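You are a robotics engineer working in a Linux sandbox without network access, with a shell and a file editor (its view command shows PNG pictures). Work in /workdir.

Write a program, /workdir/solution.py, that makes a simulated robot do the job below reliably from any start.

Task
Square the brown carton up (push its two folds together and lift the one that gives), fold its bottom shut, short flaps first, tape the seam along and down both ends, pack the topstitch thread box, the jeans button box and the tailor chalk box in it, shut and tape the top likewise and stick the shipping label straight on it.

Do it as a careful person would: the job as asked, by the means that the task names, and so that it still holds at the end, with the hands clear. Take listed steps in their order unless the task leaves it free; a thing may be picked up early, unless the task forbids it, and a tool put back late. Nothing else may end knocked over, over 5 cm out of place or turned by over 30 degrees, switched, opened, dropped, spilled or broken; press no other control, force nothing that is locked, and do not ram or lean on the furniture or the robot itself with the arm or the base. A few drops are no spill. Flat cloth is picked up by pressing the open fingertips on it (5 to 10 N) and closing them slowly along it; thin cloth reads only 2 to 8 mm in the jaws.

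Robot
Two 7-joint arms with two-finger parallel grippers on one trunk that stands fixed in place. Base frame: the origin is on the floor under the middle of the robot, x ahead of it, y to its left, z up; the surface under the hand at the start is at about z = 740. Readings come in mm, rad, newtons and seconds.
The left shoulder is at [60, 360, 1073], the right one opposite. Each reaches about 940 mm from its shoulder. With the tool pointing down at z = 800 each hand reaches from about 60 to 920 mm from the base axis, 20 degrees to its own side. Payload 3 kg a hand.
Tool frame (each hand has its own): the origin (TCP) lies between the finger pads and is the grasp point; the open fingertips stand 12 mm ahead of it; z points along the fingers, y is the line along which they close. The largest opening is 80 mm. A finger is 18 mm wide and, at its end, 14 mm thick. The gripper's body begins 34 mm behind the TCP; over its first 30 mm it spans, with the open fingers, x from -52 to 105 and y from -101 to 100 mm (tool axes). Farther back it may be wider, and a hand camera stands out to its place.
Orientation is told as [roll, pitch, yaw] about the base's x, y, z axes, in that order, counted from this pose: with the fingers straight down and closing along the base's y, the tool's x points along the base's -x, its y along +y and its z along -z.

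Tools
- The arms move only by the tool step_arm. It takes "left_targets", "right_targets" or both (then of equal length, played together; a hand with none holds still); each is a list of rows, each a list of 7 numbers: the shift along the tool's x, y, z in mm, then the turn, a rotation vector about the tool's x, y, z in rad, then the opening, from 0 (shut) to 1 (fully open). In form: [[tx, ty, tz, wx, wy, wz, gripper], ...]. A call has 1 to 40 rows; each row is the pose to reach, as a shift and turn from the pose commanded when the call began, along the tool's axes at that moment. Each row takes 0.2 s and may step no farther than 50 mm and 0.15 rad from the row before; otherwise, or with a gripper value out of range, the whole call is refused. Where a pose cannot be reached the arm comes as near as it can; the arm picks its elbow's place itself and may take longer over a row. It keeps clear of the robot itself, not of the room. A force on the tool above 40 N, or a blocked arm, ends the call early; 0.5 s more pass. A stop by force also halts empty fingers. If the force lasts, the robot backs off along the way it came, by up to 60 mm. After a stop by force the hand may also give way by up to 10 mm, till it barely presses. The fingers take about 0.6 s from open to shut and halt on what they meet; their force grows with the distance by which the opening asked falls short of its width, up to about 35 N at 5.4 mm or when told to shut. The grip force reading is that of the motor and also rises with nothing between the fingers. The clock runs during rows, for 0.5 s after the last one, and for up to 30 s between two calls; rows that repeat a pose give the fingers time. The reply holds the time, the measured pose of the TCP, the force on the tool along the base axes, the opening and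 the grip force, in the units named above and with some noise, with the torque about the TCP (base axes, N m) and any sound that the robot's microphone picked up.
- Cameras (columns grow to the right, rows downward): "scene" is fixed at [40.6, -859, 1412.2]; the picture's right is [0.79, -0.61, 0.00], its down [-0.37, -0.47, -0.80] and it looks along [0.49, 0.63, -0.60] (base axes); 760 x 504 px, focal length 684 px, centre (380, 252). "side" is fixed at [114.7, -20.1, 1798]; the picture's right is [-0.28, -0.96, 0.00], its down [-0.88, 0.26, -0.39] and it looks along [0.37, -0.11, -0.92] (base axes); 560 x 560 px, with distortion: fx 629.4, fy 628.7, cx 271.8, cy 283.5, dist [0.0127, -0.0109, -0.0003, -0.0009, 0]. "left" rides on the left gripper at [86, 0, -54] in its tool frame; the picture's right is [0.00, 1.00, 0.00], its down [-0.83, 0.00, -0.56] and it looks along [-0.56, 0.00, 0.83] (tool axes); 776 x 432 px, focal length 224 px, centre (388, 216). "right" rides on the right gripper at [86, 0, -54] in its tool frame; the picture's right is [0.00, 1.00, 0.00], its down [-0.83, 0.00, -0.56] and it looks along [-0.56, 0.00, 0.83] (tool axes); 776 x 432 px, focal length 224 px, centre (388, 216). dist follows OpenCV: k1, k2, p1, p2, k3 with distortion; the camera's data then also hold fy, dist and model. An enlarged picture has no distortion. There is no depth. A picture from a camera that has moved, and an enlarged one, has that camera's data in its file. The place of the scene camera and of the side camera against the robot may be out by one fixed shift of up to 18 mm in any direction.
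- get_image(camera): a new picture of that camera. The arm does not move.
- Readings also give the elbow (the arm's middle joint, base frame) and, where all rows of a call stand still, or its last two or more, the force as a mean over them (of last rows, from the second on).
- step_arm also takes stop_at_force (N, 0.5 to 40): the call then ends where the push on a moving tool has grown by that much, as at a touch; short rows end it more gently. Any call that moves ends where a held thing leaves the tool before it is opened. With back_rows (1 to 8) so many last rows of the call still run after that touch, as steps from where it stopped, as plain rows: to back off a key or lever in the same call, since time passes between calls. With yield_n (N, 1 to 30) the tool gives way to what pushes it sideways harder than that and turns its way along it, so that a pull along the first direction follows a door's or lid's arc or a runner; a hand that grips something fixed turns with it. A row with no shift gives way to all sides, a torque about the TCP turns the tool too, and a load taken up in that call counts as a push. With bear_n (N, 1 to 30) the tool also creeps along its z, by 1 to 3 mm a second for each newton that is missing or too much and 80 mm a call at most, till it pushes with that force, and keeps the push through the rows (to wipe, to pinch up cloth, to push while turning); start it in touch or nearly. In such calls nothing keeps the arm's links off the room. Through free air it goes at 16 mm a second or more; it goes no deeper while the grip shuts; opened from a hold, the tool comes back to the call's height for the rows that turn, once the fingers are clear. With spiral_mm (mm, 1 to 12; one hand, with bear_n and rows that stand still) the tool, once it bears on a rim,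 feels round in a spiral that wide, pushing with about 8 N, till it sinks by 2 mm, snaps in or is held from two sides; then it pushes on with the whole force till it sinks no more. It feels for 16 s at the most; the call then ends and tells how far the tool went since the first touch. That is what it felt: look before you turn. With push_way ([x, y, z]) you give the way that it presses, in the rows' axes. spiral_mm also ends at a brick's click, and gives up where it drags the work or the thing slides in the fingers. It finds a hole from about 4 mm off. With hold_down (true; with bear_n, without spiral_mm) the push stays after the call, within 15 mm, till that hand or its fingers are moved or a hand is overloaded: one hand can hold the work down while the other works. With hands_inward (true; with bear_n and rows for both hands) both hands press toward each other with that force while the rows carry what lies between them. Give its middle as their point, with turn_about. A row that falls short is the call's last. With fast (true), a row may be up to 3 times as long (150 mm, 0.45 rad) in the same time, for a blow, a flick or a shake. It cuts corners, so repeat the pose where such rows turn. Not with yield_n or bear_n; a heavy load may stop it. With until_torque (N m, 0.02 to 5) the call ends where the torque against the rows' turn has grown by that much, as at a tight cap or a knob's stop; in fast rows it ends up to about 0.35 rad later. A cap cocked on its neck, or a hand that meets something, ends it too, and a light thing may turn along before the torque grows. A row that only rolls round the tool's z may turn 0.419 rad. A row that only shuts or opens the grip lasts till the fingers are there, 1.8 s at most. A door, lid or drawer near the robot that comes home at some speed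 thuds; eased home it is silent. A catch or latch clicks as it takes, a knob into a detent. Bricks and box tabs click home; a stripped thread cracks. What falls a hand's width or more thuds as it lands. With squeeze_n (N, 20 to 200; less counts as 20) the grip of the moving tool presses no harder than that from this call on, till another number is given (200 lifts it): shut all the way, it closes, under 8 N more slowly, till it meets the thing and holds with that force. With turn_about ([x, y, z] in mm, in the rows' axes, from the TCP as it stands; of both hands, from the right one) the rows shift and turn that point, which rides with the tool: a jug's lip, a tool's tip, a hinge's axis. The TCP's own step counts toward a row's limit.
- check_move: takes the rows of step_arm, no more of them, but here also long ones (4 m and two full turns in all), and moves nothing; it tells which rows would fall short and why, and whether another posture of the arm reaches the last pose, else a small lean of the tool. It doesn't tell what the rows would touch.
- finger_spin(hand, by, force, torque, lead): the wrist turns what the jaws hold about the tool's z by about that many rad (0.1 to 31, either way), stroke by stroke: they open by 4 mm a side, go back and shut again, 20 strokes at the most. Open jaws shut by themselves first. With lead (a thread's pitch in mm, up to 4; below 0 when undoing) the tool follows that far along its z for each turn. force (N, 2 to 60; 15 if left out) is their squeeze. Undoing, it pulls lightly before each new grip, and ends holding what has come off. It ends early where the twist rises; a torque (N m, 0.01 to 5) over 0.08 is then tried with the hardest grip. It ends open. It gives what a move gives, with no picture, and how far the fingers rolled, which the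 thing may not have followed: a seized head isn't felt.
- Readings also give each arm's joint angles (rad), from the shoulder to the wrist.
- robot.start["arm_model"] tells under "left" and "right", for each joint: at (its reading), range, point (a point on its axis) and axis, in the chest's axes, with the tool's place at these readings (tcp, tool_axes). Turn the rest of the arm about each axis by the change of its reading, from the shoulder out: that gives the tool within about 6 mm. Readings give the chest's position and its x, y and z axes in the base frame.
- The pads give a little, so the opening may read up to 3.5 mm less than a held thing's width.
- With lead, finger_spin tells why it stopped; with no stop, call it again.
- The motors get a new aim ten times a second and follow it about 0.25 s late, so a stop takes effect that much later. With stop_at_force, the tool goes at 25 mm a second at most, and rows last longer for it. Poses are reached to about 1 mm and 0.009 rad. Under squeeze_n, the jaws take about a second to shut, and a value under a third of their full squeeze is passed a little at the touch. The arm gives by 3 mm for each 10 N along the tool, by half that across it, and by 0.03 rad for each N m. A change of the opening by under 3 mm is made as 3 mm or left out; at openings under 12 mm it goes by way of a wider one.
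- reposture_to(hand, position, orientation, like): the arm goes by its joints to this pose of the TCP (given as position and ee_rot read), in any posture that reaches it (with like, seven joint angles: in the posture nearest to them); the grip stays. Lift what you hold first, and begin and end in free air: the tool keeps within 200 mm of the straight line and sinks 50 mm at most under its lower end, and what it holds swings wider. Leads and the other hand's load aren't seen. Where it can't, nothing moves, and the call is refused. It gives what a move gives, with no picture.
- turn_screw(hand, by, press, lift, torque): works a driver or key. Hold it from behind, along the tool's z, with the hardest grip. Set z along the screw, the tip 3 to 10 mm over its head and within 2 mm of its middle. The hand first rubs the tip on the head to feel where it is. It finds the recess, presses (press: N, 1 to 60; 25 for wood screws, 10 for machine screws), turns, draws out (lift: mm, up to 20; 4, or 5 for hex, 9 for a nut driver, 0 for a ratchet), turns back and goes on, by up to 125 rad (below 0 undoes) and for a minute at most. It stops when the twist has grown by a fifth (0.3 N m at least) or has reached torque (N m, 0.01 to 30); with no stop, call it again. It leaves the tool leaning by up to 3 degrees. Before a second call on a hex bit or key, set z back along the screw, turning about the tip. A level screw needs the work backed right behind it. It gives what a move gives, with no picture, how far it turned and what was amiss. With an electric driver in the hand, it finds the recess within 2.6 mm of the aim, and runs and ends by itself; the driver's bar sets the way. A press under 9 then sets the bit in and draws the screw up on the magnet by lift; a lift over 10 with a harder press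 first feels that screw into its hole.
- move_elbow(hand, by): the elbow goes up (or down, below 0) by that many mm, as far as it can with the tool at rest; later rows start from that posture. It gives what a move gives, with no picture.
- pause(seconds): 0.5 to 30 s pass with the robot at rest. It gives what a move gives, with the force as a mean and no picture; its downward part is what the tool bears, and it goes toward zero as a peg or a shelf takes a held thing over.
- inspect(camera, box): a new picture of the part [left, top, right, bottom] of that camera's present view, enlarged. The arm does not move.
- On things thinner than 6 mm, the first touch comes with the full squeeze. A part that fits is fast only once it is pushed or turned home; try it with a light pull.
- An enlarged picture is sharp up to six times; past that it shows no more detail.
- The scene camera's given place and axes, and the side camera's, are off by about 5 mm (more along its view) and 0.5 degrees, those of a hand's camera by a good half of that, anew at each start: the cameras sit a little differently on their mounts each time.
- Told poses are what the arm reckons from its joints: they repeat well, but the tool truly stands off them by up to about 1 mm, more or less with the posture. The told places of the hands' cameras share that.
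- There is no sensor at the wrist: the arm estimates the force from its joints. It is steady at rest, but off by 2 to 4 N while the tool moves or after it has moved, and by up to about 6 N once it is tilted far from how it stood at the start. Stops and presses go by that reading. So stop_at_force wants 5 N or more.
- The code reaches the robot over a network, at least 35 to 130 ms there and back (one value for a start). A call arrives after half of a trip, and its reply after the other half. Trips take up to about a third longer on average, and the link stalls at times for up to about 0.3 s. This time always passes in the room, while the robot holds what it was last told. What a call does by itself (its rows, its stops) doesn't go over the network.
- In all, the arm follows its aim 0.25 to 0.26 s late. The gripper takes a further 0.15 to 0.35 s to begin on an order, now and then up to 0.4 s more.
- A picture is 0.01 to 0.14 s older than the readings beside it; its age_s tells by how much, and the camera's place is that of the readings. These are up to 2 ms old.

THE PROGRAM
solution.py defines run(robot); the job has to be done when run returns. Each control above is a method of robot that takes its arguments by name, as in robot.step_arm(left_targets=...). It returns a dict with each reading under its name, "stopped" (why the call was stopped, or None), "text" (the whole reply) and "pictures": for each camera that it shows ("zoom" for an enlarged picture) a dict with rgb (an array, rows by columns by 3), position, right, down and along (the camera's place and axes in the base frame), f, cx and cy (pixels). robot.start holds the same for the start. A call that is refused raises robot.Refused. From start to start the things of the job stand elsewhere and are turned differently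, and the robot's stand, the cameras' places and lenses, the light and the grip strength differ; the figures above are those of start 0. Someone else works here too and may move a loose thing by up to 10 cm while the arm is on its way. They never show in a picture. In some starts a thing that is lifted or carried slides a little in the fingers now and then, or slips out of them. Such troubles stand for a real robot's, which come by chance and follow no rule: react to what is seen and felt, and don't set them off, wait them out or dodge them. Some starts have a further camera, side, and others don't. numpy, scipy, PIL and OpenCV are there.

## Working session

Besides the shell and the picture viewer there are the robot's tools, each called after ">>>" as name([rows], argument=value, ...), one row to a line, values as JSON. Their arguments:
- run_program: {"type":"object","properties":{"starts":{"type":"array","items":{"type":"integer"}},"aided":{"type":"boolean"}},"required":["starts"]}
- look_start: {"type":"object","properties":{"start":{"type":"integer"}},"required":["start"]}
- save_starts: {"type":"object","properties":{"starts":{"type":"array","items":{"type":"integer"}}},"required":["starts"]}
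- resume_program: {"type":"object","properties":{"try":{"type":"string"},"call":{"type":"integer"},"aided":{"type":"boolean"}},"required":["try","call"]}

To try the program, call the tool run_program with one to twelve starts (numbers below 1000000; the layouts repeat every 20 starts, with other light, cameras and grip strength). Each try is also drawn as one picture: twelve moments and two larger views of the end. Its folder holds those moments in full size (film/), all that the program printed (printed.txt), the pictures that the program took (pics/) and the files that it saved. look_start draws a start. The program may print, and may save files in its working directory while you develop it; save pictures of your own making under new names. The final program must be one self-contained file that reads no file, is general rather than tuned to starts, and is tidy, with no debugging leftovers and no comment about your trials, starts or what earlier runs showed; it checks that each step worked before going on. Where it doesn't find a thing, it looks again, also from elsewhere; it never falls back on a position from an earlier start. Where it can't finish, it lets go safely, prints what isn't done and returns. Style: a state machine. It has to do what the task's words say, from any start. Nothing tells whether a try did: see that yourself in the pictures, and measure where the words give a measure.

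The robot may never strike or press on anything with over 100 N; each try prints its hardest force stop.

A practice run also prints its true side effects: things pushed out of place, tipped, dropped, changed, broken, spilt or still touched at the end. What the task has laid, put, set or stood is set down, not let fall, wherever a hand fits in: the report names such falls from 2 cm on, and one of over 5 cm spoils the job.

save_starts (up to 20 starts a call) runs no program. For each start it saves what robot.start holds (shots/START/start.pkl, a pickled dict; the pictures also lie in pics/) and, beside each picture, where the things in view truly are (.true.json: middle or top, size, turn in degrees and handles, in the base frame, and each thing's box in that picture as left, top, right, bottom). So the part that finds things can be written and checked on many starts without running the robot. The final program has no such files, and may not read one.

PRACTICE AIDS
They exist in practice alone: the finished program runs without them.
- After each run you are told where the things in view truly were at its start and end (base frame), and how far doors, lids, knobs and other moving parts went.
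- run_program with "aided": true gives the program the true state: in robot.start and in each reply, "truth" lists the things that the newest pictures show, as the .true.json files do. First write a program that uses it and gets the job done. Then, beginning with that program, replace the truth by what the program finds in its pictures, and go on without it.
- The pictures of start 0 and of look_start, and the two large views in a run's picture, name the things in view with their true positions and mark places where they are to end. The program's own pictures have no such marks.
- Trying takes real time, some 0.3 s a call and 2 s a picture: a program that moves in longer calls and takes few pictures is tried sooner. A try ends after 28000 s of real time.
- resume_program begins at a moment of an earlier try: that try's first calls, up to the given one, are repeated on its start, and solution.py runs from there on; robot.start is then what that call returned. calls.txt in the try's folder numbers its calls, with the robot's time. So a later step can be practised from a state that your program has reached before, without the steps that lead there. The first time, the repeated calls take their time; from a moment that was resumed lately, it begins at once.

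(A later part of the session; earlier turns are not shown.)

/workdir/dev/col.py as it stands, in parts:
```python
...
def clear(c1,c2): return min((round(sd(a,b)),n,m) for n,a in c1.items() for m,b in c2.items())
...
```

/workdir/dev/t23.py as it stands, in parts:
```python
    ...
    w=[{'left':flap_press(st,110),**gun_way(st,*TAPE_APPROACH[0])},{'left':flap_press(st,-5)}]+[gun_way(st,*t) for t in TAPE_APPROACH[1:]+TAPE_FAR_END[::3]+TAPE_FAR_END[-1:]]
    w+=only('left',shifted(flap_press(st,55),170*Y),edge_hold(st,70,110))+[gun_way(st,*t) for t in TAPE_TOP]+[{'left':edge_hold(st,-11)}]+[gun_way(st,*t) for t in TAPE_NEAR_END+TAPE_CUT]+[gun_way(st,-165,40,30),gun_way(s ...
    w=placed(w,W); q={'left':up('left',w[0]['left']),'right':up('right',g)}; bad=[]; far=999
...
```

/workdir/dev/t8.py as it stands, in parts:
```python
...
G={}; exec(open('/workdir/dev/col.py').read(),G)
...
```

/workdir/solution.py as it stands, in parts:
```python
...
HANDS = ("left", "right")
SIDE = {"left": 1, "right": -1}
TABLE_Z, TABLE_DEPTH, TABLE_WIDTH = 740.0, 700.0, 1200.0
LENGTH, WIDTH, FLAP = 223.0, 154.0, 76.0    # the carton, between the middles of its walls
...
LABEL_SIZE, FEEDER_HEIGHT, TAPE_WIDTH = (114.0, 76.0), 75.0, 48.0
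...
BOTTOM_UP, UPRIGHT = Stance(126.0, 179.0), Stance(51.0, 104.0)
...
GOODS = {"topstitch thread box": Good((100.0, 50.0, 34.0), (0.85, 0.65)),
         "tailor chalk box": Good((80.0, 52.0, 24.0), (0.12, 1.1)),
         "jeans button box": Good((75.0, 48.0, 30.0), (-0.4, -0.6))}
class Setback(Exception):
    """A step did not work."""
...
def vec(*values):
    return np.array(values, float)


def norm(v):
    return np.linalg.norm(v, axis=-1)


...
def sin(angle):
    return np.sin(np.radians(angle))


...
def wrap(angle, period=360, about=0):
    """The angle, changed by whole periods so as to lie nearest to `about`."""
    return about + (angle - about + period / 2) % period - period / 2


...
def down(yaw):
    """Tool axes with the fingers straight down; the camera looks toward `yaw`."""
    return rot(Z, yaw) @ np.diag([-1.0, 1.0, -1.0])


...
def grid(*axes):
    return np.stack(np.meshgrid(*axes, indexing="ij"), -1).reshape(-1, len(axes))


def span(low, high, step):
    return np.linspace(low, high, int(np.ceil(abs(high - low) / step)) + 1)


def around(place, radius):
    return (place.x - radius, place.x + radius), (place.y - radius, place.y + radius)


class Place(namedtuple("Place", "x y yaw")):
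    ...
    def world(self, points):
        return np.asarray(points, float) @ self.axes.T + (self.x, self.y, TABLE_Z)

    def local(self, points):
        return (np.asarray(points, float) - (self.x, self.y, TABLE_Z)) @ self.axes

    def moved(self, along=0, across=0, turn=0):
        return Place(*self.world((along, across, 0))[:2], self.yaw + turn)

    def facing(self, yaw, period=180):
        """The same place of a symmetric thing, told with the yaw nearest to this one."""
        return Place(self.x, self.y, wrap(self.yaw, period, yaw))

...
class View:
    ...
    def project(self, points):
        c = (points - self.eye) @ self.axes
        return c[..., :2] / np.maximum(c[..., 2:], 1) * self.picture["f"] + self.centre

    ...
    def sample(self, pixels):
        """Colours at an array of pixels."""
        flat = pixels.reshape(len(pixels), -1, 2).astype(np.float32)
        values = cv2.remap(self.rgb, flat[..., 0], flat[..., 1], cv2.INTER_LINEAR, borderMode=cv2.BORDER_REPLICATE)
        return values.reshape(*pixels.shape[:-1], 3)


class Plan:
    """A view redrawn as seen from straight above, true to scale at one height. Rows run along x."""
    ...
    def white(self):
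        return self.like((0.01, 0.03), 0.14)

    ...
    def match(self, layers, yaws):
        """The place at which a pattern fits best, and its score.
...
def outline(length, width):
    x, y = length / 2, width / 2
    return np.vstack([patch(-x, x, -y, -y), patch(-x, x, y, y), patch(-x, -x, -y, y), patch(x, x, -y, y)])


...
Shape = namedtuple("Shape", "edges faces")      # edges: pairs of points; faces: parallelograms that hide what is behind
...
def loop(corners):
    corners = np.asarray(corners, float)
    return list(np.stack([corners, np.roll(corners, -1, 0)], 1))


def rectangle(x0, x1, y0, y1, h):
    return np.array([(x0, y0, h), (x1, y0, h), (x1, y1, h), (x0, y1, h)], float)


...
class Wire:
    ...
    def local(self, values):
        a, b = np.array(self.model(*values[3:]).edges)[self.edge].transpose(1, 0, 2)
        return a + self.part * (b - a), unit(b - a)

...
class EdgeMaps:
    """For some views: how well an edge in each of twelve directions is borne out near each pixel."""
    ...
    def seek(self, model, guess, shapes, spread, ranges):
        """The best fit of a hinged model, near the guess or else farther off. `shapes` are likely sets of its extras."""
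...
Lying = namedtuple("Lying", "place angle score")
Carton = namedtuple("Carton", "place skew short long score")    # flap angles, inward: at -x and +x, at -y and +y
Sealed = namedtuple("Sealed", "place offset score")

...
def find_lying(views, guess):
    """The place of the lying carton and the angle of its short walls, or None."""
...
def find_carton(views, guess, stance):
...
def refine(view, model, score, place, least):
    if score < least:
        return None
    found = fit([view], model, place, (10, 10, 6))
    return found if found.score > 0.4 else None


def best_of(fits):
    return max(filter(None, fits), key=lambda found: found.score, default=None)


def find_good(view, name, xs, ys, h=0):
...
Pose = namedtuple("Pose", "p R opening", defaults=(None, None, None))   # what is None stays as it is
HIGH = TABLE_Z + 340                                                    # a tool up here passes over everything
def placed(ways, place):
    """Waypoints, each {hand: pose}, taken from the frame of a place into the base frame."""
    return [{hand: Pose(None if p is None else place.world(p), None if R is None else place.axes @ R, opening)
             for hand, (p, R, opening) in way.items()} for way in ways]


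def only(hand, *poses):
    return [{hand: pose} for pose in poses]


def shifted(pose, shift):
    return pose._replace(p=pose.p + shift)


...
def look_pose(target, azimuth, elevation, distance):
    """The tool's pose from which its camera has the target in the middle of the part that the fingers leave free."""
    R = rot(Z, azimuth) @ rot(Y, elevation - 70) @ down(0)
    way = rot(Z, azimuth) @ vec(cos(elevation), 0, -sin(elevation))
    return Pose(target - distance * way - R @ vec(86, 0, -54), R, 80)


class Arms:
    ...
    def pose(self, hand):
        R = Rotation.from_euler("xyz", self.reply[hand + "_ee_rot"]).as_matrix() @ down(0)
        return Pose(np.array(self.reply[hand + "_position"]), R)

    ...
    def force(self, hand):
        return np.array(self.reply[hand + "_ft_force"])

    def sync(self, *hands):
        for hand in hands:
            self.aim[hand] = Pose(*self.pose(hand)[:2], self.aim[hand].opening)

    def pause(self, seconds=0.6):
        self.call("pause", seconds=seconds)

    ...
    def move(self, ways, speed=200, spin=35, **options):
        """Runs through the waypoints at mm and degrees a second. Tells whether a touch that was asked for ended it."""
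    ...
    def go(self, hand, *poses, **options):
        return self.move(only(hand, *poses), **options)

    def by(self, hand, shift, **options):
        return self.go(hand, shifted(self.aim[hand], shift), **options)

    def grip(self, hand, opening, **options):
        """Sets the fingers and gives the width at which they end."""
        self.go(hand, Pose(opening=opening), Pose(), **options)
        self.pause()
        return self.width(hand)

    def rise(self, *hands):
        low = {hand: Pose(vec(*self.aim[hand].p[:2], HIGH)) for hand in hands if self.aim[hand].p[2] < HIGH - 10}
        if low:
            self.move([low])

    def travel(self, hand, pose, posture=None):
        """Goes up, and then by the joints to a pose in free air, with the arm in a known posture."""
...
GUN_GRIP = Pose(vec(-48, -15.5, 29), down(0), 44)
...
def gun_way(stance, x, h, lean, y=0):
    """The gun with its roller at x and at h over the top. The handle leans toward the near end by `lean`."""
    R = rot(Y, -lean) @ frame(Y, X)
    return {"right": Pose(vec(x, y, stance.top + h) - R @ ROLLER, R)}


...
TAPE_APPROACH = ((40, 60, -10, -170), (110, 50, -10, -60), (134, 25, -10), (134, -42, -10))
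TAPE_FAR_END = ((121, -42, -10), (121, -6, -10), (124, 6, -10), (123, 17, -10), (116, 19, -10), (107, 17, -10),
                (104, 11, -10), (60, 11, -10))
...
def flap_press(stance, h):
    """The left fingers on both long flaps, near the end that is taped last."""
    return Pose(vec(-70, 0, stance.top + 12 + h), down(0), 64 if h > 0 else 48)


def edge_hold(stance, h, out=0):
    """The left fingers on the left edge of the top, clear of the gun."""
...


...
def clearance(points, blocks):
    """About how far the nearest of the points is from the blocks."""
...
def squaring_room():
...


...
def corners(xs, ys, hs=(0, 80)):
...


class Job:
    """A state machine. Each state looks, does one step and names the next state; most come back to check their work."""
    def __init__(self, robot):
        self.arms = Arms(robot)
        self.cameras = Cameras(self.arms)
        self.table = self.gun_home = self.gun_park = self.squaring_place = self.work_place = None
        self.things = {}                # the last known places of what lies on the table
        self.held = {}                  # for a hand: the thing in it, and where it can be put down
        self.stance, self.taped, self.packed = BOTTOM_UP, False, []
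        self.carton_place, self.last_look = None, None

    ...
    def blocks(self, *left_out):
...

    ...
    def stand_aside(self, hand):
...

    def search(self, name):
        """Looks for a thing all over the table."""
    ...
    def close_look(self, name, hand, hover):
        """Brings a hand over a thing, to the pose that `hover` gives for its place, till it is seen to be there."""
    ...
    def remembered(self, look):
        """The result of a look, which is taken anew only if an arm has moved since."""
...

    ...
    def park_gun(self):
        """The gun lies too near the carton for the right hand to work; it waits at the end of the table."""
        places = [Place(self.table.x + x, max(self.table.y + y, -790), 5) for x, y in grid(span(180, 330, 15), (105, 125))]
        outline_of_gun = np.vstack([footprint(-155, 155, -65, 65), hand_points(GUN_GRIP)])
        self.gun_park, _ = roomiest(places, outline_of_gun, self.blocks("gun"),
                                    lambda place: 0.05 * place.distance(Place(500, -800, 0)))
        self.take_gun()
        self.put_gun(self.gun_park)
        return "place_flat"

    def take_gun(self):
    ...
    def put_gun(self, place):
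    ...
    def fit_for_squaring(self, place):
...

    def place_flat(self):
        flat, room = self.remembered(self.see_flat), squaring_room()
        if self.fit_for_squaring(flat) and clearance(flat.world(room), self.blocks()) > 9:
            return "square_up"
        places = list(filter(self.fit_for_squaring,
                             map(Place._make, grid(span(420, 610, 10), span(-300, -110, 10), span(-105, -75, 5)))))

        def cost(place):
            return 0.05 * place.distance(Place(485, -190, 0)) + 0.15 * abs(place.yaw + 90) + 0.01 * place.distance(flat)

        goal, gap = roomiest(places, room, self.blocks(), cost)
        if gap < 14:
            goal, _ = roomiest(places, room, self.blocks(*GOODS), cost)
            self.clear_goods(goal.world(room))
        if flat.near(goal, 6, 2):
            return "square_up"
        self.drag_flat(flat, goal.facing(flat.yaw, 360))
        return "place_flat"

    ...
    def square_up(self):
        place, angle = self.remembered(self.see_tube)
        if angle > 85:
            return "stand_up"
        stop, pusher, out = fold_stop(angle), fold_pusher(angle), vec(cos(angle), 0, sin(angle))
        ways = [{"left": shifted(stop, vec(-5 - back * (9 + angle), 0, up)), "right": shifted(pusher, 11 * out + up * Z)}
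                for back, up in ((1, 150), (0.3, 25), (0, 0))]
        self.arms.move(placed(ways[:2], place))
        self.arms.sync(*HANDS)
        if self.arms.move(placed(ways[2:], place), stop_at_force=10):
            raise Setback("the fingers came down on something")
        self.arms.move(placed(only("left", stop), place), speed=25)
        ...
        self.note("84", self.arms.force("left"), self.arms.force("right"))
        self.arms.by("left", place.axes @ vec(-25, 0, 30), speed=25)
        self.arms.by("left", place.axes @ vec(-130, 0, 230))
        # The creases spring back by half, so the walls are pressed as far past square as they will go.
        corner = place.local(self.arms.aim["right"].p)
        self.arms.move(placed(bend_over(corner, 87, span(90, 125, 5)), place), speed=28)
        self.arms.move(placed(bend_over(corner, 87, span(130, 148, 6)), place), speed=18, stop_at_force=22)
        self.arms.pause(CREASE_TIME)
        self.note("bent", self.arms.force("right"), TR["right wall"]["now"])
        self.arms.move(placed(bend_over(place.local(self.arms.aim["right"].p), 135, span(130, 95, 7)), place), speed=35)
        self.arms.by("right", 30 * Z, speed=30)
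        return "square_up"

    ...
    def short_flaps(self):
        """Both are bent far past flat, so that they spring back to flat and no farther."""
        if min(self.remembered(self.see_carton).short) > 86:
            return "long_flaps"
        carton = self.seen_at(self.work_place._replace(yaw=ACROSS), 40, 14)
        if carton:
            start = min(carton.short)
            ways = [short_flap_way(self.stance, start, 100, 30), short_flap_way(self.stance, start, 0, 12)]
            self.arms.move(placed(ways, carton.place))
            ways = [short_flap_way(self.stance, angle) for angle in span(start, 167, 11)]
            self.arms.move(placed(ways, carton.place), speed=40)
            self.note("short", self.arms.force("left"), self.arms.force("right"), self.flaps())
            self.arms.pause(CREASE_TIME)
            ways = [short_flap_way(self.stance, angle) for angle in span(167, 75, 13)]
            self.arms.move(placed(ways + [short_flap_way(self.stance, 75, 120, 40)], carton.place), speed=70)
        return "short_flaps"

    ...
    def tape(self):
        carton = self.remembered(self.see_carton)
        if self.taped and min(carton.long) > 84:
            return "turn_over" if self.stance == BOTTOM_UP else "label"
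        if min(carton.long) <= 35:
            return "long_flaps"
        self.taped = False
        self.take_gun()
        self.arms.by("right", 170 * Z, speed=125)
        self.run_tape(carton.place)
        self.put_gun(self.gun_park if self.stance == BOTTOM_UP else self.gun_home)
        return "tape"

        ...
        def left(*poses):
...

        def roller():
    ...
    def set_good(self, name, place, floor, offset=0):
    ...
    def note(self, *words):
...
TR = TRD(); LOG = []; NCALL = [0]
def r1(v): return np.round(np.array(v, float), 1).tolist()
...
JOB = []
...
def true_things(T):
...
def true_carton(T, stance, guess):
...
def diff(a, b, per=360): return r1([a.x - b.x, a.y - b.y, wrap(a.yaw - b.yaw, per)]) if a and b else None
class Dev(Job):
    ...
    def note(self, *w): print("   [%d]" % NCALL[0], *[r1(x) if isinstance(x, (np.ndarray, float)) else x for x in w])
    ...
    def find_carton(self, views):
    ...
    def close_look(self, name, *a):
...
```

View /workdir/v/a.png

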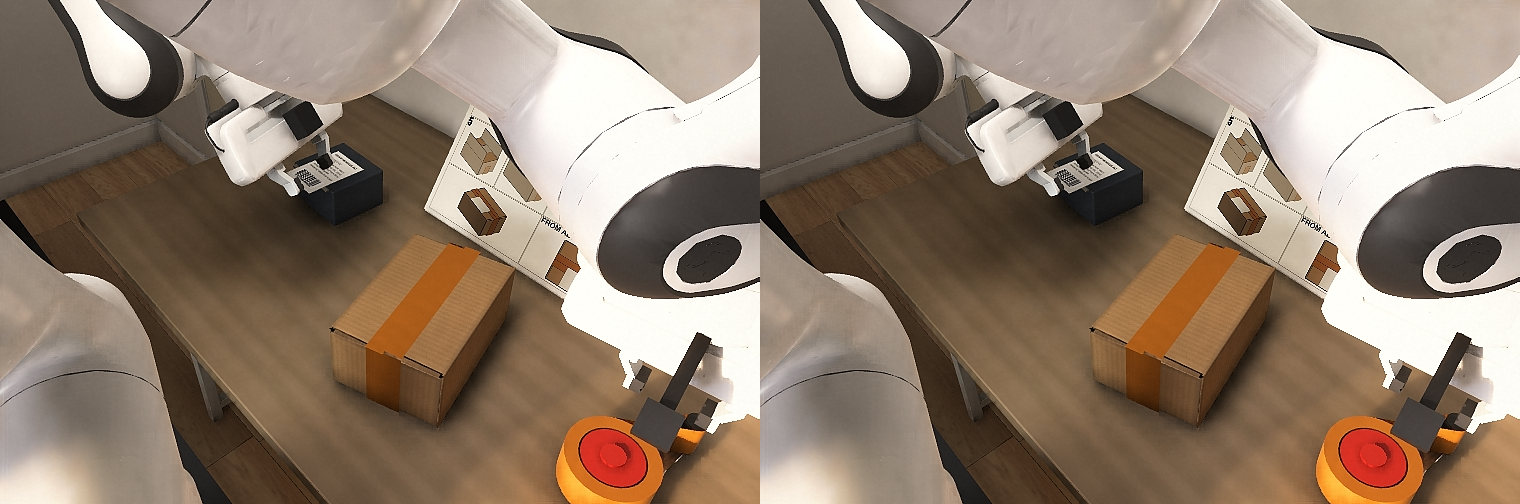

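```bash
cd /workdir; grep -n -A12 "arms.move(gun(TAPE_APPROACH\[0\])\|table touch" runs/062_start7/solution.py | head -30; dev/sub <<'E'
@@ b_vision
<<<<
Carton = namedtuple("Carton", "place skew short long score")    # flap angles, inward: at -x and +x, at -y and +y
Sealed = namedtuple("Sealed", "place offset score")
====
Carton = namedtuple("Carton", "place skew short long score")    # flap angles, inward: at -x and +x, at -y and +y
>>>>
<<<<
def sealed_model(stance):
....
    return model
====
def sealed_model(stance):
    """The carton with its upper end taped. Its extra is the skew of its short walls."""
    def model(skew):
        top = rectangle(-LENGTH / 2 - 1.5, LENGTH / 2 + 1.5, -WIDTH / 2 - 1.5, WIDTH / 2 + 1.5, stance.top)
        top[:, 0] += top[:, 1] * sin(skew)
        foot = top * (1, 1, 0) + 2 * Z
        tape = rectangle(-LENGTH / 2, LENGTH / 2, -TAPE_WIDTH / 2, TAPE_WIDTH / 2, stance.top)
        walls = [np.array([*upper, *lower[::-1]]) for upper, lower in zip(loop(top), loop(foot))]
        return Shape(loop(top) + loop(foot) + list(zip(top, foot)) + loop(tape)[::2], [top] + walls)
    return model
>>>>
<<<<
def find_sealed(views, guess, stance):
....
    return np.mean(orange(0) - (orange(-45) + orange(45)) / 2 > 0.2)
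====
def find_sealed(views, guess, stance):
    """The carton, if tape holds its upper end shut."""
    found = EdgeMaps(views).seek(sealed_model(stance), guess, [[0]], (8, 8, 4, 3), [])
    if found and max(tape_share(view, found.place, seam_points(stance)) for view in views) > 0.25:
        return Carton(found.place.facing(guess.yaw), found.extras[0], (90, 90), (90, 90), found.score)
    return None


def seam_points(stance):
    return grid(span(-100, 100, 8), (-12, 12), [stance.top])


def tail_points(stance, end):
    return grid([end * (LENGTH / 2 + 1.5)], (-8, 8), stance.top - span(12, 40, 4))


def tape_share(view, place, points):
    """The share of these points on the carton that is more orange than the card to the sides of the tape."""
    def orange(where):
        return -np.diff(np.log(view.sample(view.project(place.world(where))))) @ (0.5, 1)

    card = [np.median(orange(points * (1, 0, 1) + across * Y)) for across in (-45, 45)]
    return np.mean(orange(points) > max(card) + 0.18)
>>>>
@@ e_job
<<<<
    def both_views(self, middle, radius, height):
....
        return [self.cameras.view(hand, points) for hand in HANDS]
====
    def both_views(self, middle, radius, height):
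        """Pairs of views of a thing on the table from its near left and its near right, each from other places."""
        for azimuth, elevation, margin in ((60, 55, 0), (35, 65, 90), (75, 70, 90)):
            points = corners(*around(middle, radius + margin), (0, height))
            for hand in HANDS:
                target = middle.world((0, 0, height / 2))
                self.arms.travel(hand, look_pose(target, -azimuth * SIDE[hand], elevation, 500 - height / 4))
            self.views = [self.cameras.view(hand, points) for hand in HANDS]
            yield self.views
>>>>
<<<<
    def see_flat(self):
....
        self.carton_place = carton.place
        return carton
====
    def see_lying(self):
        for _ in range(2):
            for views in self.both_views(self.things["flat"].moved(50), 230, 130):
                if lying := find_lying(views, self.things["flat"]):
                    self.things["flat"] = lying.place
                    return lying
            self.search("flat")
        raise Setback("the lying carton cannot be made out")

    def see_carton(self):
        for views in self.both_views(self.carton_place, 170, self.stance.top + FLAP):
            carton = self.tape_laid and find_sealed(views, self.carton_place, self.stance)
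            if carton := carton or find_carton(views, self.carton_place, self.stance):
                self.carton_place = carton.place
                return carton
        raise Setback("the standing carton cannot be made out")

    def tape_is_whole(self, place):
        """Whether the tape covers the seam and runs down both ends. The cameras have just looked at the carton."""
        seam = max(tape_share(view, place, seam_points(self.stance)) for view in self.views)
        near = tape_share(self.views[1], place, tail_points(self.stance, -1))
        self.stand_aside("left")
        tail = place.world(tail_points(self.stance, 1))
        self.arms.travel("right", look_pose(tail.mean(0), place.yaw + 130, 55, 380 - self.stance.top / 2))
        view = self.cameras.view("right", tail.mean(0) + grid(*[(-70, 70)] * 3))
        far = tape_share(view, place, tail_points(self.stance, 1))
        self.note("tape", seam * 100, near * 100, far * 100)
        return seam > 0.92 and min(near, far) > 0.75
>>>>
<<<<
        self.stance, self.taped, self.packed = BOTTOM_UP, False, []
        self.carton_place, self.last_look = None, None
====
        self.stance, self.tape_laid, self.packed = BOTTOM_UP, False, []
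        self.carton_place = self.last_look = self.views = None
>>>>
<<<<
        flat, room = self.remembered(self.see_flat), squaring_room()
        if self.fit_for_squaring(flat) and clearance(flat.world(room), self.blocks()) > 9:
            return "square_up"
====
        flat, room = self.remembered(self.see_lying).place, squaring_room()
        self.squaring_place = flat
        if self.fit_for_squaring(flat) and clearance(flat.world(room), self.blocks()) > 9:
            return "square_up"
>>>>
<<<<
        place, angle = self.remembered(self.see_tube)
        if angle > 85:
            return "stand_up"
====
        place, angle, _ = self.remembered(self.see_lying)
        if angle > 85:
            return "stand_up"
        if angle < 10 and not place.near(self.squaring_place, 8, 3):
            return "place_flat"
>>>>
<<<<
        place, angle = self.remembered(self.see_tube)
        if angle <= 85:
====
        place, angle, _ = self.remembered(self.see_lying)
        if angle <= 85:
>>>>
<<<<
        if self.taped and min(carton.long) > 84:
....
        return "tape"

    def run_tape(self, place):
        arms, stance, fix = self.arms, self.stance, np.zeros(3)

        def gun(*stops):
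            return placed([{"right": shifted(gun_way(stance, *stop)["right"], fix)} for stop in stops], place)
====
        if min(carton.long) <= 35:
            return "long_flaps"
        if self.tape_laid and min(carton.long) > 84 and self.tape_is_whole(carton.place):
            return "turn_over" if self.stance == BOTTOM_UP else "label"
        self.take_gun()
        self.arms.by("right", 170 * Z, speed=125)
        self.run_tape(carton.place)
        self.put_gun(self.gun_park if self.stance == BOTTOM_UP else self.gun_home)
        return "tape"

    def run_tape(self, place):
        arms, stance = self.arms, self.stance

        def gun(*stops):
            return placed([gun_way(stance, *stop) for stop in stops], place)
>>>>
<<<<
        arms.heard = ""
        arms.move(gun(TAPE_FAR_END[0]), speed=10)
====
        self.tape_laid = True
        arms.move(gun(TAPE_FAR_END[0]), speed=10)
>>>>
<<<<
        self.taped = "rip" in arms.heard and "snap" in arms.heard
====
>>>>
<<<<
        self.stance, self.taped = UPRIGHT, False
====
        self.stance, self.tape_laid = UPRIGHT, False
>>>>
<<<<
carton.place.moved(turn=-90).moved(-offset * 0), floor, offset)
====
carton.place.moved(turn=-90), floor, offset)
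>>>>
@@ z_dev
<<<<
    def find_tube(self, views):
....
*(["err", diff(f.place, t.place), t.short, t.long] if t else [])); return f
====
    def see_lying(self):
        f = Job.see_lying(self); t = true_things(TR)["flat"] if TR else None
        print("   lying", r1(f.place), r1(f.angle), "s%.2f" % f.score, *(["err", diff(f.place, t), r1(f.angle - TR["right wall"]["now"])] if t else [])); return f
    def see_carton(self):
        f = Job.see_carton(self)
        try: t, h = true_carton(TR, self.stance, self.carton_place); e = diff(f.place, t.place, 180) + [float(max(abs(np.r_[f.short, f.long] - np.r_[t.short, t.long])[2 * (min(t.long) > 35):]))]
        except KeyError: e = [0]
        if VERBOSE or max(map(abs, e[:3])) > 2 or e[-1] > 5 or f.score < 0.62: print("   carton", r1(f.place), np.rint([f.skew, *f.short, *f.long]).astype(int).tolist(), "s%.2f" % f.score, "err", r1(e))
        return f
>>>>
<<<<
    def see_flat(self):
        p = Job.see_flat(self); print("   flat", r1(p), "err", diff(p, true_things(TR)["flat"])); return p
====
>>>>
<<<<
[F[n]["now"] for n in l]), L[l[0]][2]
====
[F[n]["now"] for n in l], 1), L[l[0]][2]
>>>>
<<<<
if k not in ("arms", "cameras", "last_look", "survey")}
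====
if k not in ("arms", "cameras", "last_look", "survey", "views")}
>>>>
<<<<
SNAP = {}; FAILS = []
====
SNAP = {}; FAILS = []; VERBOSE = True
>>>>
E
dev/build resume=062_start7:316 maxfail=0 stop=label
```

```text
1314:        self.note("table touch", roller(), arms.force("right"))
1315-        arms.move(gun((90, 60, -10, -170)), speed=125)
1316-        arms.move(left(flap_press(stance, 110), flap_press(stance, 50)))
1317-        arms.move(left(flap_press(stance, 6)), speed=30)
1318-        arms.move(left(flap_press(stance, -5)), speed=15)
1319-        arms.move(gun((140, 60, -10, -150), (140, 40, -10), TAPE_START), speed=100)
1320-        arms.pause()
1321-        self.note("start", roller(), arms.force("right"), arms.force("left"))
1322-        arms.heard = ""
1323-        arms.move(gun(TAPE_FAR_END[0]), speed=10)
1324-        self.note("wall", roller(), arms.force("right"), arms.force("left"))
1325-        arms.move(gun(*TAPE_FAR_END[1:]), speed=20)
1326-        self.note("top", roller(), arms.force("right"), arms.force("left"))
```

>>> resume_program(try="062_start7", call=316, aided=true)

```text
start 7: the program ran to its end; ended at 755 s after 48 calls; force stops 0; side effects: none; picture: runs/065_start7/film.png
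truly, at the start (base frame, mm): brown carton middle [485.0, -200.0, 742.0], turned -90.0 degrees; topstitch thread box middle [515.0, 164.0, 757.0], turned 78.0 degrees; brown carton inside top [440.0, -200.0, 818.0], turned -90.0 degrees; jeans button box middle [348.0, -5.0, 755.0], turned -48.0 degrees; tailor chalk box middle [327.0, 236.0, 752.0], turned 91.0 degrees; shipping label middle [595.0, 80.0, 815.0], turned -90.0 degrees; label feeder middle [621.0, 80.0, 777.0], turned -90.0 degrees; brown carton back top flap middle [574.0, -350.0, 751.0], turned to 0.0 degrees (shut 90.0, open 0.0); brown carton front top flap middle [574.0, -200.0, 742.0], turned to 0.0 degrees (shut 90.0, open 0.0); brown carton left top flap middle [570.0, -165.0, 748.0], turned to 0.0 degrees (shut 90.0, open 0.0); brown carton back wall middle [485.0, -350.0, 751.0], turned to 178.0 degrees (shut 90.0, open 0.0); carton leaflet middle [814.0, -250.0, 873.0], turned -90.0 degrees; brown carton right top flap middle [570.0, -385.0, 744.0], turned to -0.0 degrees (shut 90.0, open 0.0); brown carton left wall middle [485.0, -165.0, 748.0], turned to 2.0 degrees (shut 90.0, open 0.0); brown carton right wall middle [485.0, -385.0, 744.0], turned to 2.0 degrees (shut 90.0, open 0.0); brown carton back bottom flap middle [396.0, -350.0, 751.0], turned to 0.0 degrees (shut 90.0, open 0.0)
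truly, at the end (base frame, mm): brown carton middle [489.0, -344.0, 792.0], turned -161.0 degrees; jeans button box middle [460.0, -273.0, 817.0], turned 109.0 degrees; tailor chalk box middle [461.0, -274.0, 790.0], turned -70.0 degrees; shipping label middle [595.0, 80.0, 815.0], turned -90.0 degrees; brown carton left top flap middle [531.0, -250.0, 835.0], turned to 96.8 degrees (shut 90.0, open 0.0); brown carton front top flap middle [476.0, -308.0, 843.0], turned to 90.4 degrees (shut 90.0, open 0.0); brown carton left wall middle [566.0, -236.0, 792.0], turned to 87.4 degrees (shut 90.0, open 0.0); carton leaflet middle [814.0, -250.0, 873.0], turned -90.0 degrees; brown carton back top flap middle [445.0, -237.0, 843.0], turned to 90.4 degrees (shut 90.0, open 0.0); brown carton left bottom flap middle [531.0, -250.0, 747.0], turned to 92.5 degrees (shut 90.0, open 0.0); brown carton right top flap middle [390.0, -295.0, 835.0], turned to 95.5 degrees (shut 90.0, open 0.0); brown carton back wall middle [433.0, -201.0, 792.0], turned to 92.6 degrees (shut 90.0, open 0.0); brown carton front bottom flap middle [476.0, -308.0, 742.0], turned to 90.1 degrees (shut 90.0, open 0.0); brown carton back bottom flap middle [445.0, -237.0, 742.0], turned to 90.1 degrees (shut 90.0, open 0.0); brown carton right wall middle [355.0, -309.0, 792.0], turned to 87.4 degrees (shut 90.0, open 0.0); brown carton right bottom flap middle [390.0, -295.0, 748.0], turned to 93.3 degrees (shut 90.0, open 0.0)
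truly, parts that move: brown carton back top flap turns from 90 (shut) to 0 (open) degrees: 0 at the start, -74.9 to 90.5 on the way, 90.4 at the end; brown carton front top flap turns from 90 (shut) to 0 (open) degrees: 0 at the start, -74 to 90.5 on the way, 90.4 at the end; brown carton left top flap turns from 90 (shut) to 0 (open) degrees: 0 at the start, 0 to 164.1 on the way, 96.8 at the end; brown carton back wall turns from 90 (shut) to 0 (open) degrees: 178 at the start, 90.4 to 178 on the way, 92.6 at the end; brown carton right top flap turns from 90 (shut) to 0 (open) degrees: -0 at the start, -0.2 to 161.8 on the way, 95.5 at the end; brown carton left wall turns from 90 (shut) to 0 (open) degrees: 2 at the start, 2 to 89.6 on the way, 87.4 at the end; brown carton right wall turns from 90 (shut) to 0 (open) degrees: 2 at the start, 2 to 89.6 on the way, 87.4 at the end; brown carton back bottom flap turns from 90 (shut) to 0 (open) degrees: 0 at the start, -2 to 90.5 on the way, 90.1 at the end
[318] t=638 tape
   carton [461.2, -273.3, 19.0] [-2, 102, 96, 51, 51] s0.83 err [0.2, -0.8, -0.1, 1.0]
   close gun [500.1, -722.6, 5.4] err [0.1, -0.6, 0.4]
   [336] start [134.1, 0.2, 59.1] [-0.4, 2.3, -6.0] [0.6, 1.7, 9.0]
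   [337] ['heard: rip']
   [337] wall [126.4, 0.4, 58.3] [4.8, 5.0, -7.6] [0.4, 2.0, 9.0]
   [338] ['heard: rip, rip']
   [338] top [57.1, 2.0, 118.7] [2.0, 3.0, 7.9] [1.5, 0.5, 7.9]
   [341] ['heard: rip, rip, rip, rip, rip']
   [342] ['heard: rip']
   [342] near [-84.7, -0.0, 117.8] [1.8, 3.5, 10.5]
   [345] ['the right upper arm leant on something, up to 8 N', 'heard: rip']
   [346] ['heard: rip']
   [346] down [-127.8, -0.4, 60.5] [-3.0, 0.8, -4.5] [-5.0, 7.2, 22.5]
   [347] ['heard: snap']
[354] t=739 tape
   carton [461.6, -273.2, 18.9] [-2, 90, 90, 90, 90] s0.71 err [0.6, -0.7, -0.2, 0.4]
   [364] tape 100.0 100.0 100.0
[364] t=754 label
stopped
END t=754 calls=364 fails=[]
```

```bash
cd /workdir
grep -n "def \|^class " src/e_job.py | tr '\n' ';' | sed 's/ \+/ /g' | cut -c1-2200; echo; sed -n '/def tape(self)/,/states: turning/p' src/e_job.py
```

```text
12:def corners(xs, ys, hs=(0, 80)):;16:class Job:;19: def __init__(self, robot):;28: def run(self):;43: def let_go(self):;51: def back_off(self):;59: def put_down(self):;69: def blocks(self, *left_out):;72: def view_from(self, hand, point, azimuth):;81: def stand_aside(self, hand):;84: def search(self, name):;96: def close_look(self, name, hand, hover):;108: def both_views(self, middle, radius, height):;118: def remembered(self, look):;125: def see_lying(self):;134: def see_carton(self):;142: def tape_is_whole(self, place):;156: def survey(self):;185: def park_gun(self):;195: def take_gun(self):;196: def hover(place):;209: def put_gun(self, place):;221: def fit_for_squaring(self, place):;226: def place_flat(self):;234: def cost(place):;246: def drag_flat(self, start, goal):;251: def merit(via):;262: def at(place, up):;275: def square_up(self):;315: def choose_work_place(self):;327: def stand_up(self):;357: def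 bring(self, carton, goal):;384: def seen_at(self, goal, distance, angle):;392: def short_flaps(self):;409: def long_flaps(self):;424: def tape(self):;436: def run_tape(self, place):;439: def gun(*stops):;442: def left(*poses):;445: def roller():;475: def turn_over(self):;481: def before(half):;484: def after(half):;500: def flare(self):;515: def pack(self):;532: def best_grip(self, name, place):;544: def grip_good(self, name):;545: def hover(place):;563: def set_good(self, name, place, floor, offset=0):;576: def clear_goods(self, room):;581: def slide_good(self, name, room):;608: def label(self):;630: def press_label(self):;642: def note(self, *words):;646:def run(robot):;

    def tape(self):
        carton = self.remembered(self.see_carton)
        if min(carton.long) <= 35:
            return "long_flaps"
        if self.tape_laid and min(carton.long) > 84 and self.tape_is_whole(carton.place):
            return "turn_over" if self.stance == BOTTOM_UP else "label"
        self.take_gun()
        self.arms.by("right", 170 * Z, speed=125)
        self.run_tape(carton.place)
        self.put_gun(self.gun_park if self.stance == BOTTOM_UP else self.gun_home)
        return "tape"

    def run_tape(self, place):
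        arms, stance = self.arms, self.stance

        def gun(*stops):
            return placed([gun_way(stance, *stop) for stop in stops], place)

        def left(*poses):
            return placed(only("left", *poses), place)

        def roller():
            p, R, _ = arms.pose("right")
            return place.local(p + R @ ROLLER)

        arms.move(gun(TAPE_APPROACH[0]), speed=125, spin=23)
        arms.move(left(flap_press(stance, 110), flap_press(stance, 50)))
        arms.move(left(flap_press(stance, 6)), speed=30)
        arms.move(left(flap_press(stance, -5)), speed=15)
        arms.move(gun(*TAPE_APPROACH[1:]), speed=100)
        arms.pause()
        self.note("start", roller(), arms.force("right"), arms.force("left"))
        self.tape_laid = True
        arms.move(gun(TAPE_FAR_END[0]), speed=10)
        self.note("wall", roller(), arms.force("right"), arms.force("left"))
        arms.move(gun(*TAPE_FAR_END[1:]), speed=20)
        self.note("top", roller(), arms.force("right"), arms.force("left"))
        arms.by("left", 40 * Z, speed=50)
        arms.move(left(shifted(flap_press(stance, 55), 170 * Y), edge_hold(stance, 70, 110)))
        arms.move(gun(*TAPE_TOP), speed=30, spin=11)
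        self.note("near", roller(), arms.force("right"))
        arms.move(left(edge_hold(stance, 60, 30), edge_hold(stance, 8)), speed=80)
        arms.move(left(edge_hold(stance, -11)), speed=15)
        arms.move(gun(*TAPE_NEAR_END), speed=20, spin=14)
        self.note("down", roller(), arms.force("right"), arms.force("left"))
        arms.move(gun(*TAPE_CUT), speed=20, spin=9)
        arms.move([{**left(edge_hold(stance, 30))[0], **gun((-165, 40, 30))[0]}], speed=75)
        arms.move([{**left(edge_hold(stance, 110, 120))[0], **gun((-60, 80, 10, -150))[0]}], speed=150)

    # ------------------------------------------------------------ states: turning over and packing
```

```bash
cd /workdir; dev/sub <<'E'
@@ d_paths
<<<<
TAPE_FAR_END = ((121, -42, -10), (121, -6, -10), (124, 6, -10), (123, 17, -10), (116, 19, -10), (107, 17, -10),
....
TAPE_CUT = ((-124, -40, 36), (-165, -45, 30))
====
TAPE_FAR_END = ((121, -42, -10), (121, -6, -10), (124, 6, -10), (123, 17, -10), (116, 19, -10), (107, 17, -10),
                (104, 11.5, -10), (60, 11.5, -10))
TAPE_TOP = ((0, 11.5, 0), (-40, 11.5, 10), (-90, 11.5, 20), (-110, 10.5, 20))
TAPE_NEAR_CORNER = ((-125, 12, 35), (-134, 6, 48), (-134, -15, 48))
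TAPE_NEAR_END = ((-124, -15, 48), (-124, -42, 48))
TAPE_CUT = ((-124, -42, 36), (-165, -45, 30))
>>>>
<<<<
(*TAPE_APPROACH, TAPE_NEAR_END[2], TAPE_CUT[-1])]
====
(*TAPE_APPROACH, TAPE_NEAR_CORNER[1], TAPE_CUT[-1])]
>>>>
<<<<
    gun = placed([gun_way(stance, *TAPE_NEAR_END[2])], place)[0]["right"]
====
    gun = placed([gun_way(stance, *TAPE_NEAR_CORNER[1])], place)[0]["right"]
>>>>
@@ b_vision
<<<<
def find_gun(view, xs, ys):
====
def find_stuck_label(view, place):
    """The label on the top of the carton that stands at this place."""
    plan = Plan(view, *around(place, 170), UPRIGHT.top, 2)
    length, width = LABEL_SIZE
    layers = [(plan.white(), outline(length - 8, width - 8)), (1 - plan.white(), outline(length + 10, width + 10))]
    top = Shape(loop(rectangle(-length / 2, length / 2, -width / 2, width / 2, UPRIGHT.top + 1)), [])
    return refine(view, lambda: top, *plan.match(layers, place.yaw + span(-45, 45, 3)), 0.45)


def find_gun(view, xs, ys):
>>>>
@@ c_arms
<<<<
            if reply["stopped"] or "out of reach" in reply["text"]:
                self.sync(*HANDS)
====
            if reply["stopped"] or "out of reach" in reply["text"]:
                self.sync(*HANDS)
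                if "left the tool" in reply["text"]:
                    raise Setback("what the hand held slipped out")
>>>>
@@ e_job
<<<<
    def run(self):
....
                self.set_good(name, place, 0)
====
    def run(self):
        state, visits = "survey", {}
        while state != "done":
            key = (state, self.stance, len(self.packed))
            visits[key] = visits.get(key, 0) + 1
            if visits[key] > 7:
                print(f"Not done: the step '{state}' kept failing, and the steps after it are left out.")
                state = "return_gun" if self.gun_home and state != "return_gun" else "done"
                continue
            try:
                state = getattr(self, state)()
            except Setback as reason:
                print(f"{state}: {reason}")
                self.let_go()
        self.let_go()

    def let_go(self):
        """Puts down what the hands hold and takes them clear."""
        for step in (self.put_carton_down, self.back_off, self.put_down, lambda: self.arms.rise(*HANDS)):
            try:
                step()
            except Setback as reason:
                print(f"letting go: {reason}")

    def put_carton_down(self):
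        self.arms.sync(*HANDS)
        self.arms.pause()
        self.held = {hand: load for hand, load in self.held.items() if self.arms.width(hand) > load.width / 2}
        for hand in [hand for hand, load in self.held.items() if load.name == "carton"]:
            del self.held[hand]
            self.arms.by(hand, Z * (TABLE_Z + 150 - self.arms.aim[hand].p[2]), speed=25, stop_at_force=6)

    def back_off(self):
        for hand in HANDS:
            p, R, opening = self.arms.aim[hand]
            if p[2] < HIGH - 30 and hand not in self.held:
                self.arms.grip(hand, max(opening, min(80, self.arms.width(hand) + 14)))
                self.arms.go(hand, Pose(p - 50 * R[:, 2] + 15 * Z), speed=60)

    def put_down(self):
        for hand, load in list(self.held.items()):
            self.arms.rise(hand)
            if load.name == "gun":
                self.put_gun(load.place)
            elif load.name in GOODS:
                self.set_good(load.name, load.place, 0)

    def take(self, hand, name, place, low, high, squeeze=200):
        """Shuts the fingers on a thing that is between `low` and `high` wide."""
        width = self.arms.grip(hand, 0, squeeze_n=squeeze)
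        if not low < width < high:
            raise Setback(f"the fingers missed the {name}")
        self.held[hand] = Load(name, place, width)

    def release(self, hand, opening):
        self.arms.grip(hand, opening)
        del self.held[hand]
>>>>
<<<<
FINDERS = {"gun": find_gun,
====
Load = namedtuple("Load", "name place width")       # a thing in a hand, where it came from, and the grip's width
FINDERS = {"gun": find_gun,
>>>>
<<<<
        self.held = {}                  # for a hand: the thing in it, and where it can be put down
====
        self.held = {}                  # for a hand: its load
>>>>
<<<<
        self.gun_home = self.gun_home or place
====
>>>>
<<<<
        if not 18 < self.arms.grip("right", 0, squeeze_n=200) < 26:
....
        self.held["right"] = ("gun", place)
====
        self.take("right", "gun", place, 18, 26)
        self.gun_home = self.gun_home or place
>>>>
<<<<
        self.arms.grip("right", GUN_GRIP.opening)
        del self.held["right"]
====
        self.release("right", GUN_GRIP.opening)
>>>>
<<<<
    def take_gun(self):
....
        place = self.close_look("gun", "right", lambda place: hover(place)._replace(opening=80))
====
    def see_gun(self):
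        hover = shifted(GUN_GRIP, 140 * Z)._replace(opening=80)
        return self.close_look("gun", "right", lambda place: placed(only("right", hover), place)[0]["right"])

    def take_gun(self):
        place = self.remembered(self.see_gun)
>>>>
<<<<
        if not 1 < self.arms.grip("left", 0, squeeze_n=200) < 7:
            raise Setback("the fingers missed the flap")
====
        self.take("left", "carton", place, 1, 7)
>>>>
<<<<
        self.arms.by("left", -22 * Z, speed=25, stop_at_force=5)
        self.arms.grip("left", 40)
====
        self.arms.by("left", -22 * Z, speed=25, stop_at_force=6)
        self.release("left", 40)
>>>>
<<<<
        if not 1 < self.arms.grip("right", 0, squeeze_n=200) < 7:
            raise Setback("the fingers missed the flap")
====
        self.take("right", "carton", start, 1, 7)
>>>>
<<<<
            self.arms.by("right", -lift - 5 * Z, speed=25, stop_at_force=5)
        self.arms.grip("right", 44)
====
            self.arms.by("right", -lift - 2 * Z, speed=25, stop_at_force=6)
        self.release("right", 44)
>>>>
<<<<
        self.put_gun(self.gun_park if self.stance == BOTTOM_UP else self.gun_home)
        return "tape"
====
        self.put_gun(self.gun_park)
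        return "tape"
>>>>
<<<<
        arms.move(gun(TAPE_FAR_END[0]), speed=10)
....
        arms.move(gun(*TAPE_CUT), speed=20, spin=9)
====
        stick(TAPE_FAR_END[:1], -X, 10)
        self.note("wall", roller(), arms.force("right") - weight, arms.force("left"))
        arms.move(gun(*TAPE_FAR_END[1:]), speed=20)
        ease = np.clip((arms.force("right")[2] - weight[2] - 9) / 5, -2.5, 2.5) * Z
        self.note("top", roller(), arms.force("right") - weight, ease[2], arms.width("right"))
        arms.by("left", 40 * Z, speed=50)
        arms.move(left(shifted(flap_press(stance, 55), 170 * Y), edge_hold(stance, 70, 110)))
        arms.move(gun(*TAPE_TOP[:-1], shift=ease), speed=30, spin=11)
        self.note("near", roller(), arms.force("right") - weight)
        arms.move(left(edge_hold(stance, 60, 30), edge_hold(stance, 8)), speed=80)
        arms.move(left(edge_hold(stance, -11)), speed=15)
        arms.move(gun(TAPE_TOP[-1], shift=ease) + gun(*TAPE_NEAR_CORNER), speed=20, spin=14)
        stick(TAPE_NEAR_END, X, 20)
        self.note("down", roller(), arms.force("right") - weight, arms.force("left"), arms.width("right"))
        arms.move(gun(*TAPE_CUT), speed=20, spin=9)
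>>>>
<<<<
        def gun(*stops):
            return placed([gun_way(stance, *stop) for stop in stops], place)
====
        def gun(*stops, shift=0):
            return placed(only("right", *(shifted(gun_way(stance, *stop)["right"], shift) for stop in stops)), place)

        def stick(stops, inward, speed):
            """Rolls on an end wall, each time a little harder, till tape is heard to come off the roll."""
            for depth in (0, 1.5, 3):
                arms.heard = ""
                arms.move(gun(*stops, shift=depth * inward), speed=speed)
                arms.pause()
                if "rip" in arms.heard:
                    break
>>>>
<<<<
        self.note("start", roller(), arms.force("right"), arms.force("left"))
        self.tape_laid = True
====
        weight, self.tape_laid = arms.force("right"), True
>>>>
<<<<
        self.packed.append(name)
        del self.things[name]
        return "pack"
====
        found = find_good(self.cameras.view("left"), name, *around(carton.place, 130), floor)
        self.note("packed", name, found and carton.place.local(found.place.world((0, 0, 0))), found and wrap(found.place.yaw - carton.place.yaw, 180))
        if not found:
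            raise Setback(f"the {name} is not to be seen in the carton")
        self.packed.append(name)
        del self.things[name]
        return "pack"
>>>>
<<<<
        if abs(self.arms.grip("left", 0, squeeze_n=20) - GOODS[name].size[1] + 1) > 4:
....
        self.held["left"] = (name, place)
====
        self.take("left", name, place, GOODS[name].size[1] - 5, GOODS[name].size[1] + 3, squeeze=20)
>>>>
<<<<
        start = self.held["left"][1]
====
        start = self.held["left"].place
>>>>
<<<<
speed=15, stop_at_force=5)
        self.note("set", name, place.local(self.arms.pose("left").p) - grip.p, self.arms.width("left"))
        self.arms.grip("left", GOODS[name].size[1] + 16)
        del self.held["left"]
        self.arms.by("left", 210 * Z, speed=125)
====
speed=15, stop_at_force=6)
        self.note("set", place.local(self.arms.pose("left").p) - grip.p, self.arms.width("left"))
        self.release("left", GOODS[name].size[1] + 16)
        self.arms.by("left", (215 - floor) * Z, speed=125)
        self.arms.grip("left", 80)
>>>>
<<<<
    def press_label(self):
....
        return "done"
====
    def see_label(self):
        """The carton's place and that of the label on it."""
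        place = self.see_carton().place
        found = best_of(find_stuck_label(view, place) for view in self.views)
        if not found:
            raise Setback("the label is not to be seen on the carton")
        self.note("label", place.local(found.place.world((0, 0, 0))), found.place.yaw - place.yaw, found.score * 100)
        return place, found.place

    def press_label(self):
        _, label = self.see_label()
        self.stand_aside("right")
        spots = [Pose(vec(x, 0, UPRIGHT.top + 12), down(0), 36) for x in (0, 40, -40)]
        self.arms.move(placed(only("left", shifted(spots[0], 80 * Z)), label))
        for spot in spots:
            self.arms.move(placed(only("left", shifted(spot, 8 * Z)), label), speed=100)
            self.arms.move(placed(only("left", shifted(spot, -8 * Z)), label), speed=15, stop_at_force=8)
            self.note("press", label.local(self.arms.pose("left").p)[2] - spot.p[2], self.arms.force("left"))
            self.arms.by("left", 12 * Z)
        carton, label = self.see_label()
        if abs(label.yaw - carton.yaw) > 5:
            print("Not done: the label is stuck on askew.")
        return "return_gun"

    def return_gun(self):
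        self.stand_aside("left")
        if self.remembered(self.see_gun).near(self.gun_home, 15, 8):
            return "done"
        self.take_gun()
        self.put_gun(self.gun_home)
        return "return_gun"
>>>>
@@ z_dev
<<<<
    if ex and control in ("step_arm", "reposture_to"): print("   [%d]" % NCALL[0], ex)
====
    if ex and control in ("step_arm", "reposture_to", "pause"):
        if all(re.fullmatch(r"heard: (rip|snap|, )*", l) for l in ex): print(" <%s>" % "".join(w[0] for w in re.findall("rip|snap", ex[0])), end="")
        else: print("   [%d]" % NCALL[0], ex)
>>>>
<<<<
        TR.update(self.truth)
====
        for n, t in self.truth.items():
            mine = JOB and (any(l.name.split()[-1] in n for l in JOB[0].held.values()) or n == "brown carton" or "inside" in n or any(g in n for g in JOB[0].packed))
            if "moves" not in t and not mine and n in LAST and norm(np.subtract(t["centre"], LAST[n])) > 6: print("   [%d] MOVED" % NCALL[0], n, LAST[n], t["centre"], t.get("yaw"), t.get("tilt"))
            LAST[n] = t["centre"]
        for l in (JOB[0].held.values() if JOB else ()):
            for n in list(LAST):
                if l.name.split()[-1] in n and (l.name not in GOODS or l.name == n): del LAST[n]
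        TR.update(self.truth)
>>>>
<<<<
import pickle, time, traceback
====
import pickle, time, traceback, re
LAST = {}
>>>>
<<<<
        p = Job.close_look(self, name, *a); print("   close", name, r1(p), "err", diff(p, true_things(TR)[name], 180 if name in GOODS else 360)); return p
====
        p = Job.close_look(self, name, *a); e = diff(p, true_things(TR)[name], 180 if name in GOODS else 360) or [0]
        if VERBOSE or max(map(abs, e)) > 2: print("   close", name, r1(p), "err", e)
        return p
>>>>
<<<<
        self.state = name; print("[%d] t=%.0f %s" % (NCALL[0], self.arms.reply["clock"], name))
====
        print("[%d]%s" % (NCALL[0], "" if name == self.state else " " + name), end=""); self.state = name
>>>>
<<<<
    def note(self, *w): print("   [%d]" % NCALL[0], *[r1(x) if isinstance(x, (np.ndarray, float)) else x for x in w])
====
    def note(self, *w):
        t = " ".join(str(np.rint(x).astype(int).tolist()).replace(" ", "") if isinstance(x, (np.ndarray, float)) else str(x) for x in w)
        NOTES.append("[%d] %s" % (NCALL[0], t))
        if VERBOSE or w[0] in SHOW: print("  ", t)
>>>>
<<<<
VERBOSE = True
====
NOTES = []; SHOW = ("tape", "label", "packed")
>>>>
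<<<<
    pickle.dump(LOG, open("views.pkl", "wb"))
====
    open("notes.txt", "w").write("\n".join(NOTES) + "\n"); pickle.dump(LOG, open("views.pkl", "wb"))
>>>>
<<<<
    if isinstance(x, Pose): return
====
    if isinstance(x, Load): return "Load(%s,%s,%s)" % tuple(map(plain, x))
    if isinstance(x, Pose): return
>>>>
E
sed -i "s/STOP=%r; TRUTH=%s;/STOP=%r; VERBOSE=%s;/; s/o.get('truth',0)/o.get('v',0)/" dev/build
sed -i 's/TAPE_NEAR_END+TAPE_CUT/TAPE_NEAR_CORNER+TAPE_NEAR_END+TAPE_CUT/' dev/t23.py
dev/build maxfail=3; python3 -m pyflakes solution.py 2>/dev/null | head; python3 -c "
import ast,builtins,sys
src=open('/workdir/solution.py').read(); G={}; exec(src,G)
t=ast.parse(src); st={n.id for n in ast.walk(t) if isinstance(n,ast.Name) and isinstance(n.ctx,ast.Store)}|{a.arg for n in ast.walk(t) if isinstance(n,ast.arguments) for a in n.args+n.kwonlyargs+[x for x in (n.vararg,n.kwarg) if x]}|{n.name for n in ast.walk(t) if isinstance(n,(ast.FunctionDef,ast.ExceptHandler))}
print({n.id for n in ast.walk(t) if isinstance(n,ast.Name)}-st-set(G)-set(dir(builtins)), G['STATES'])"
```

```text
{'experiment'} ['flare', 'label', 'long_flaps', 'pack', 'park_gun', 'place_flat', 'press_label', 'return_gun', 'short_flaps', 'square_up', 'stand_up', 'survey', 'tape', 'turn_over']
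```

```bash
cd /workdir; dev/sub <<'E'
@@ e_job
<<<<
        self.put_gun(self.gun_park)
        return "tape"
====
        self.put_gun(self.gun_park if self.stance == BOTTOM_UP else self.gun_home)
        return "tape"
>>>>
<<<<
UPRIGHT.top)]) > 12] or places
====
UPRIGHT.top)]) > 20] or places
>>>>
E
dev/build maxfail=3
```

```text
(no output)
```

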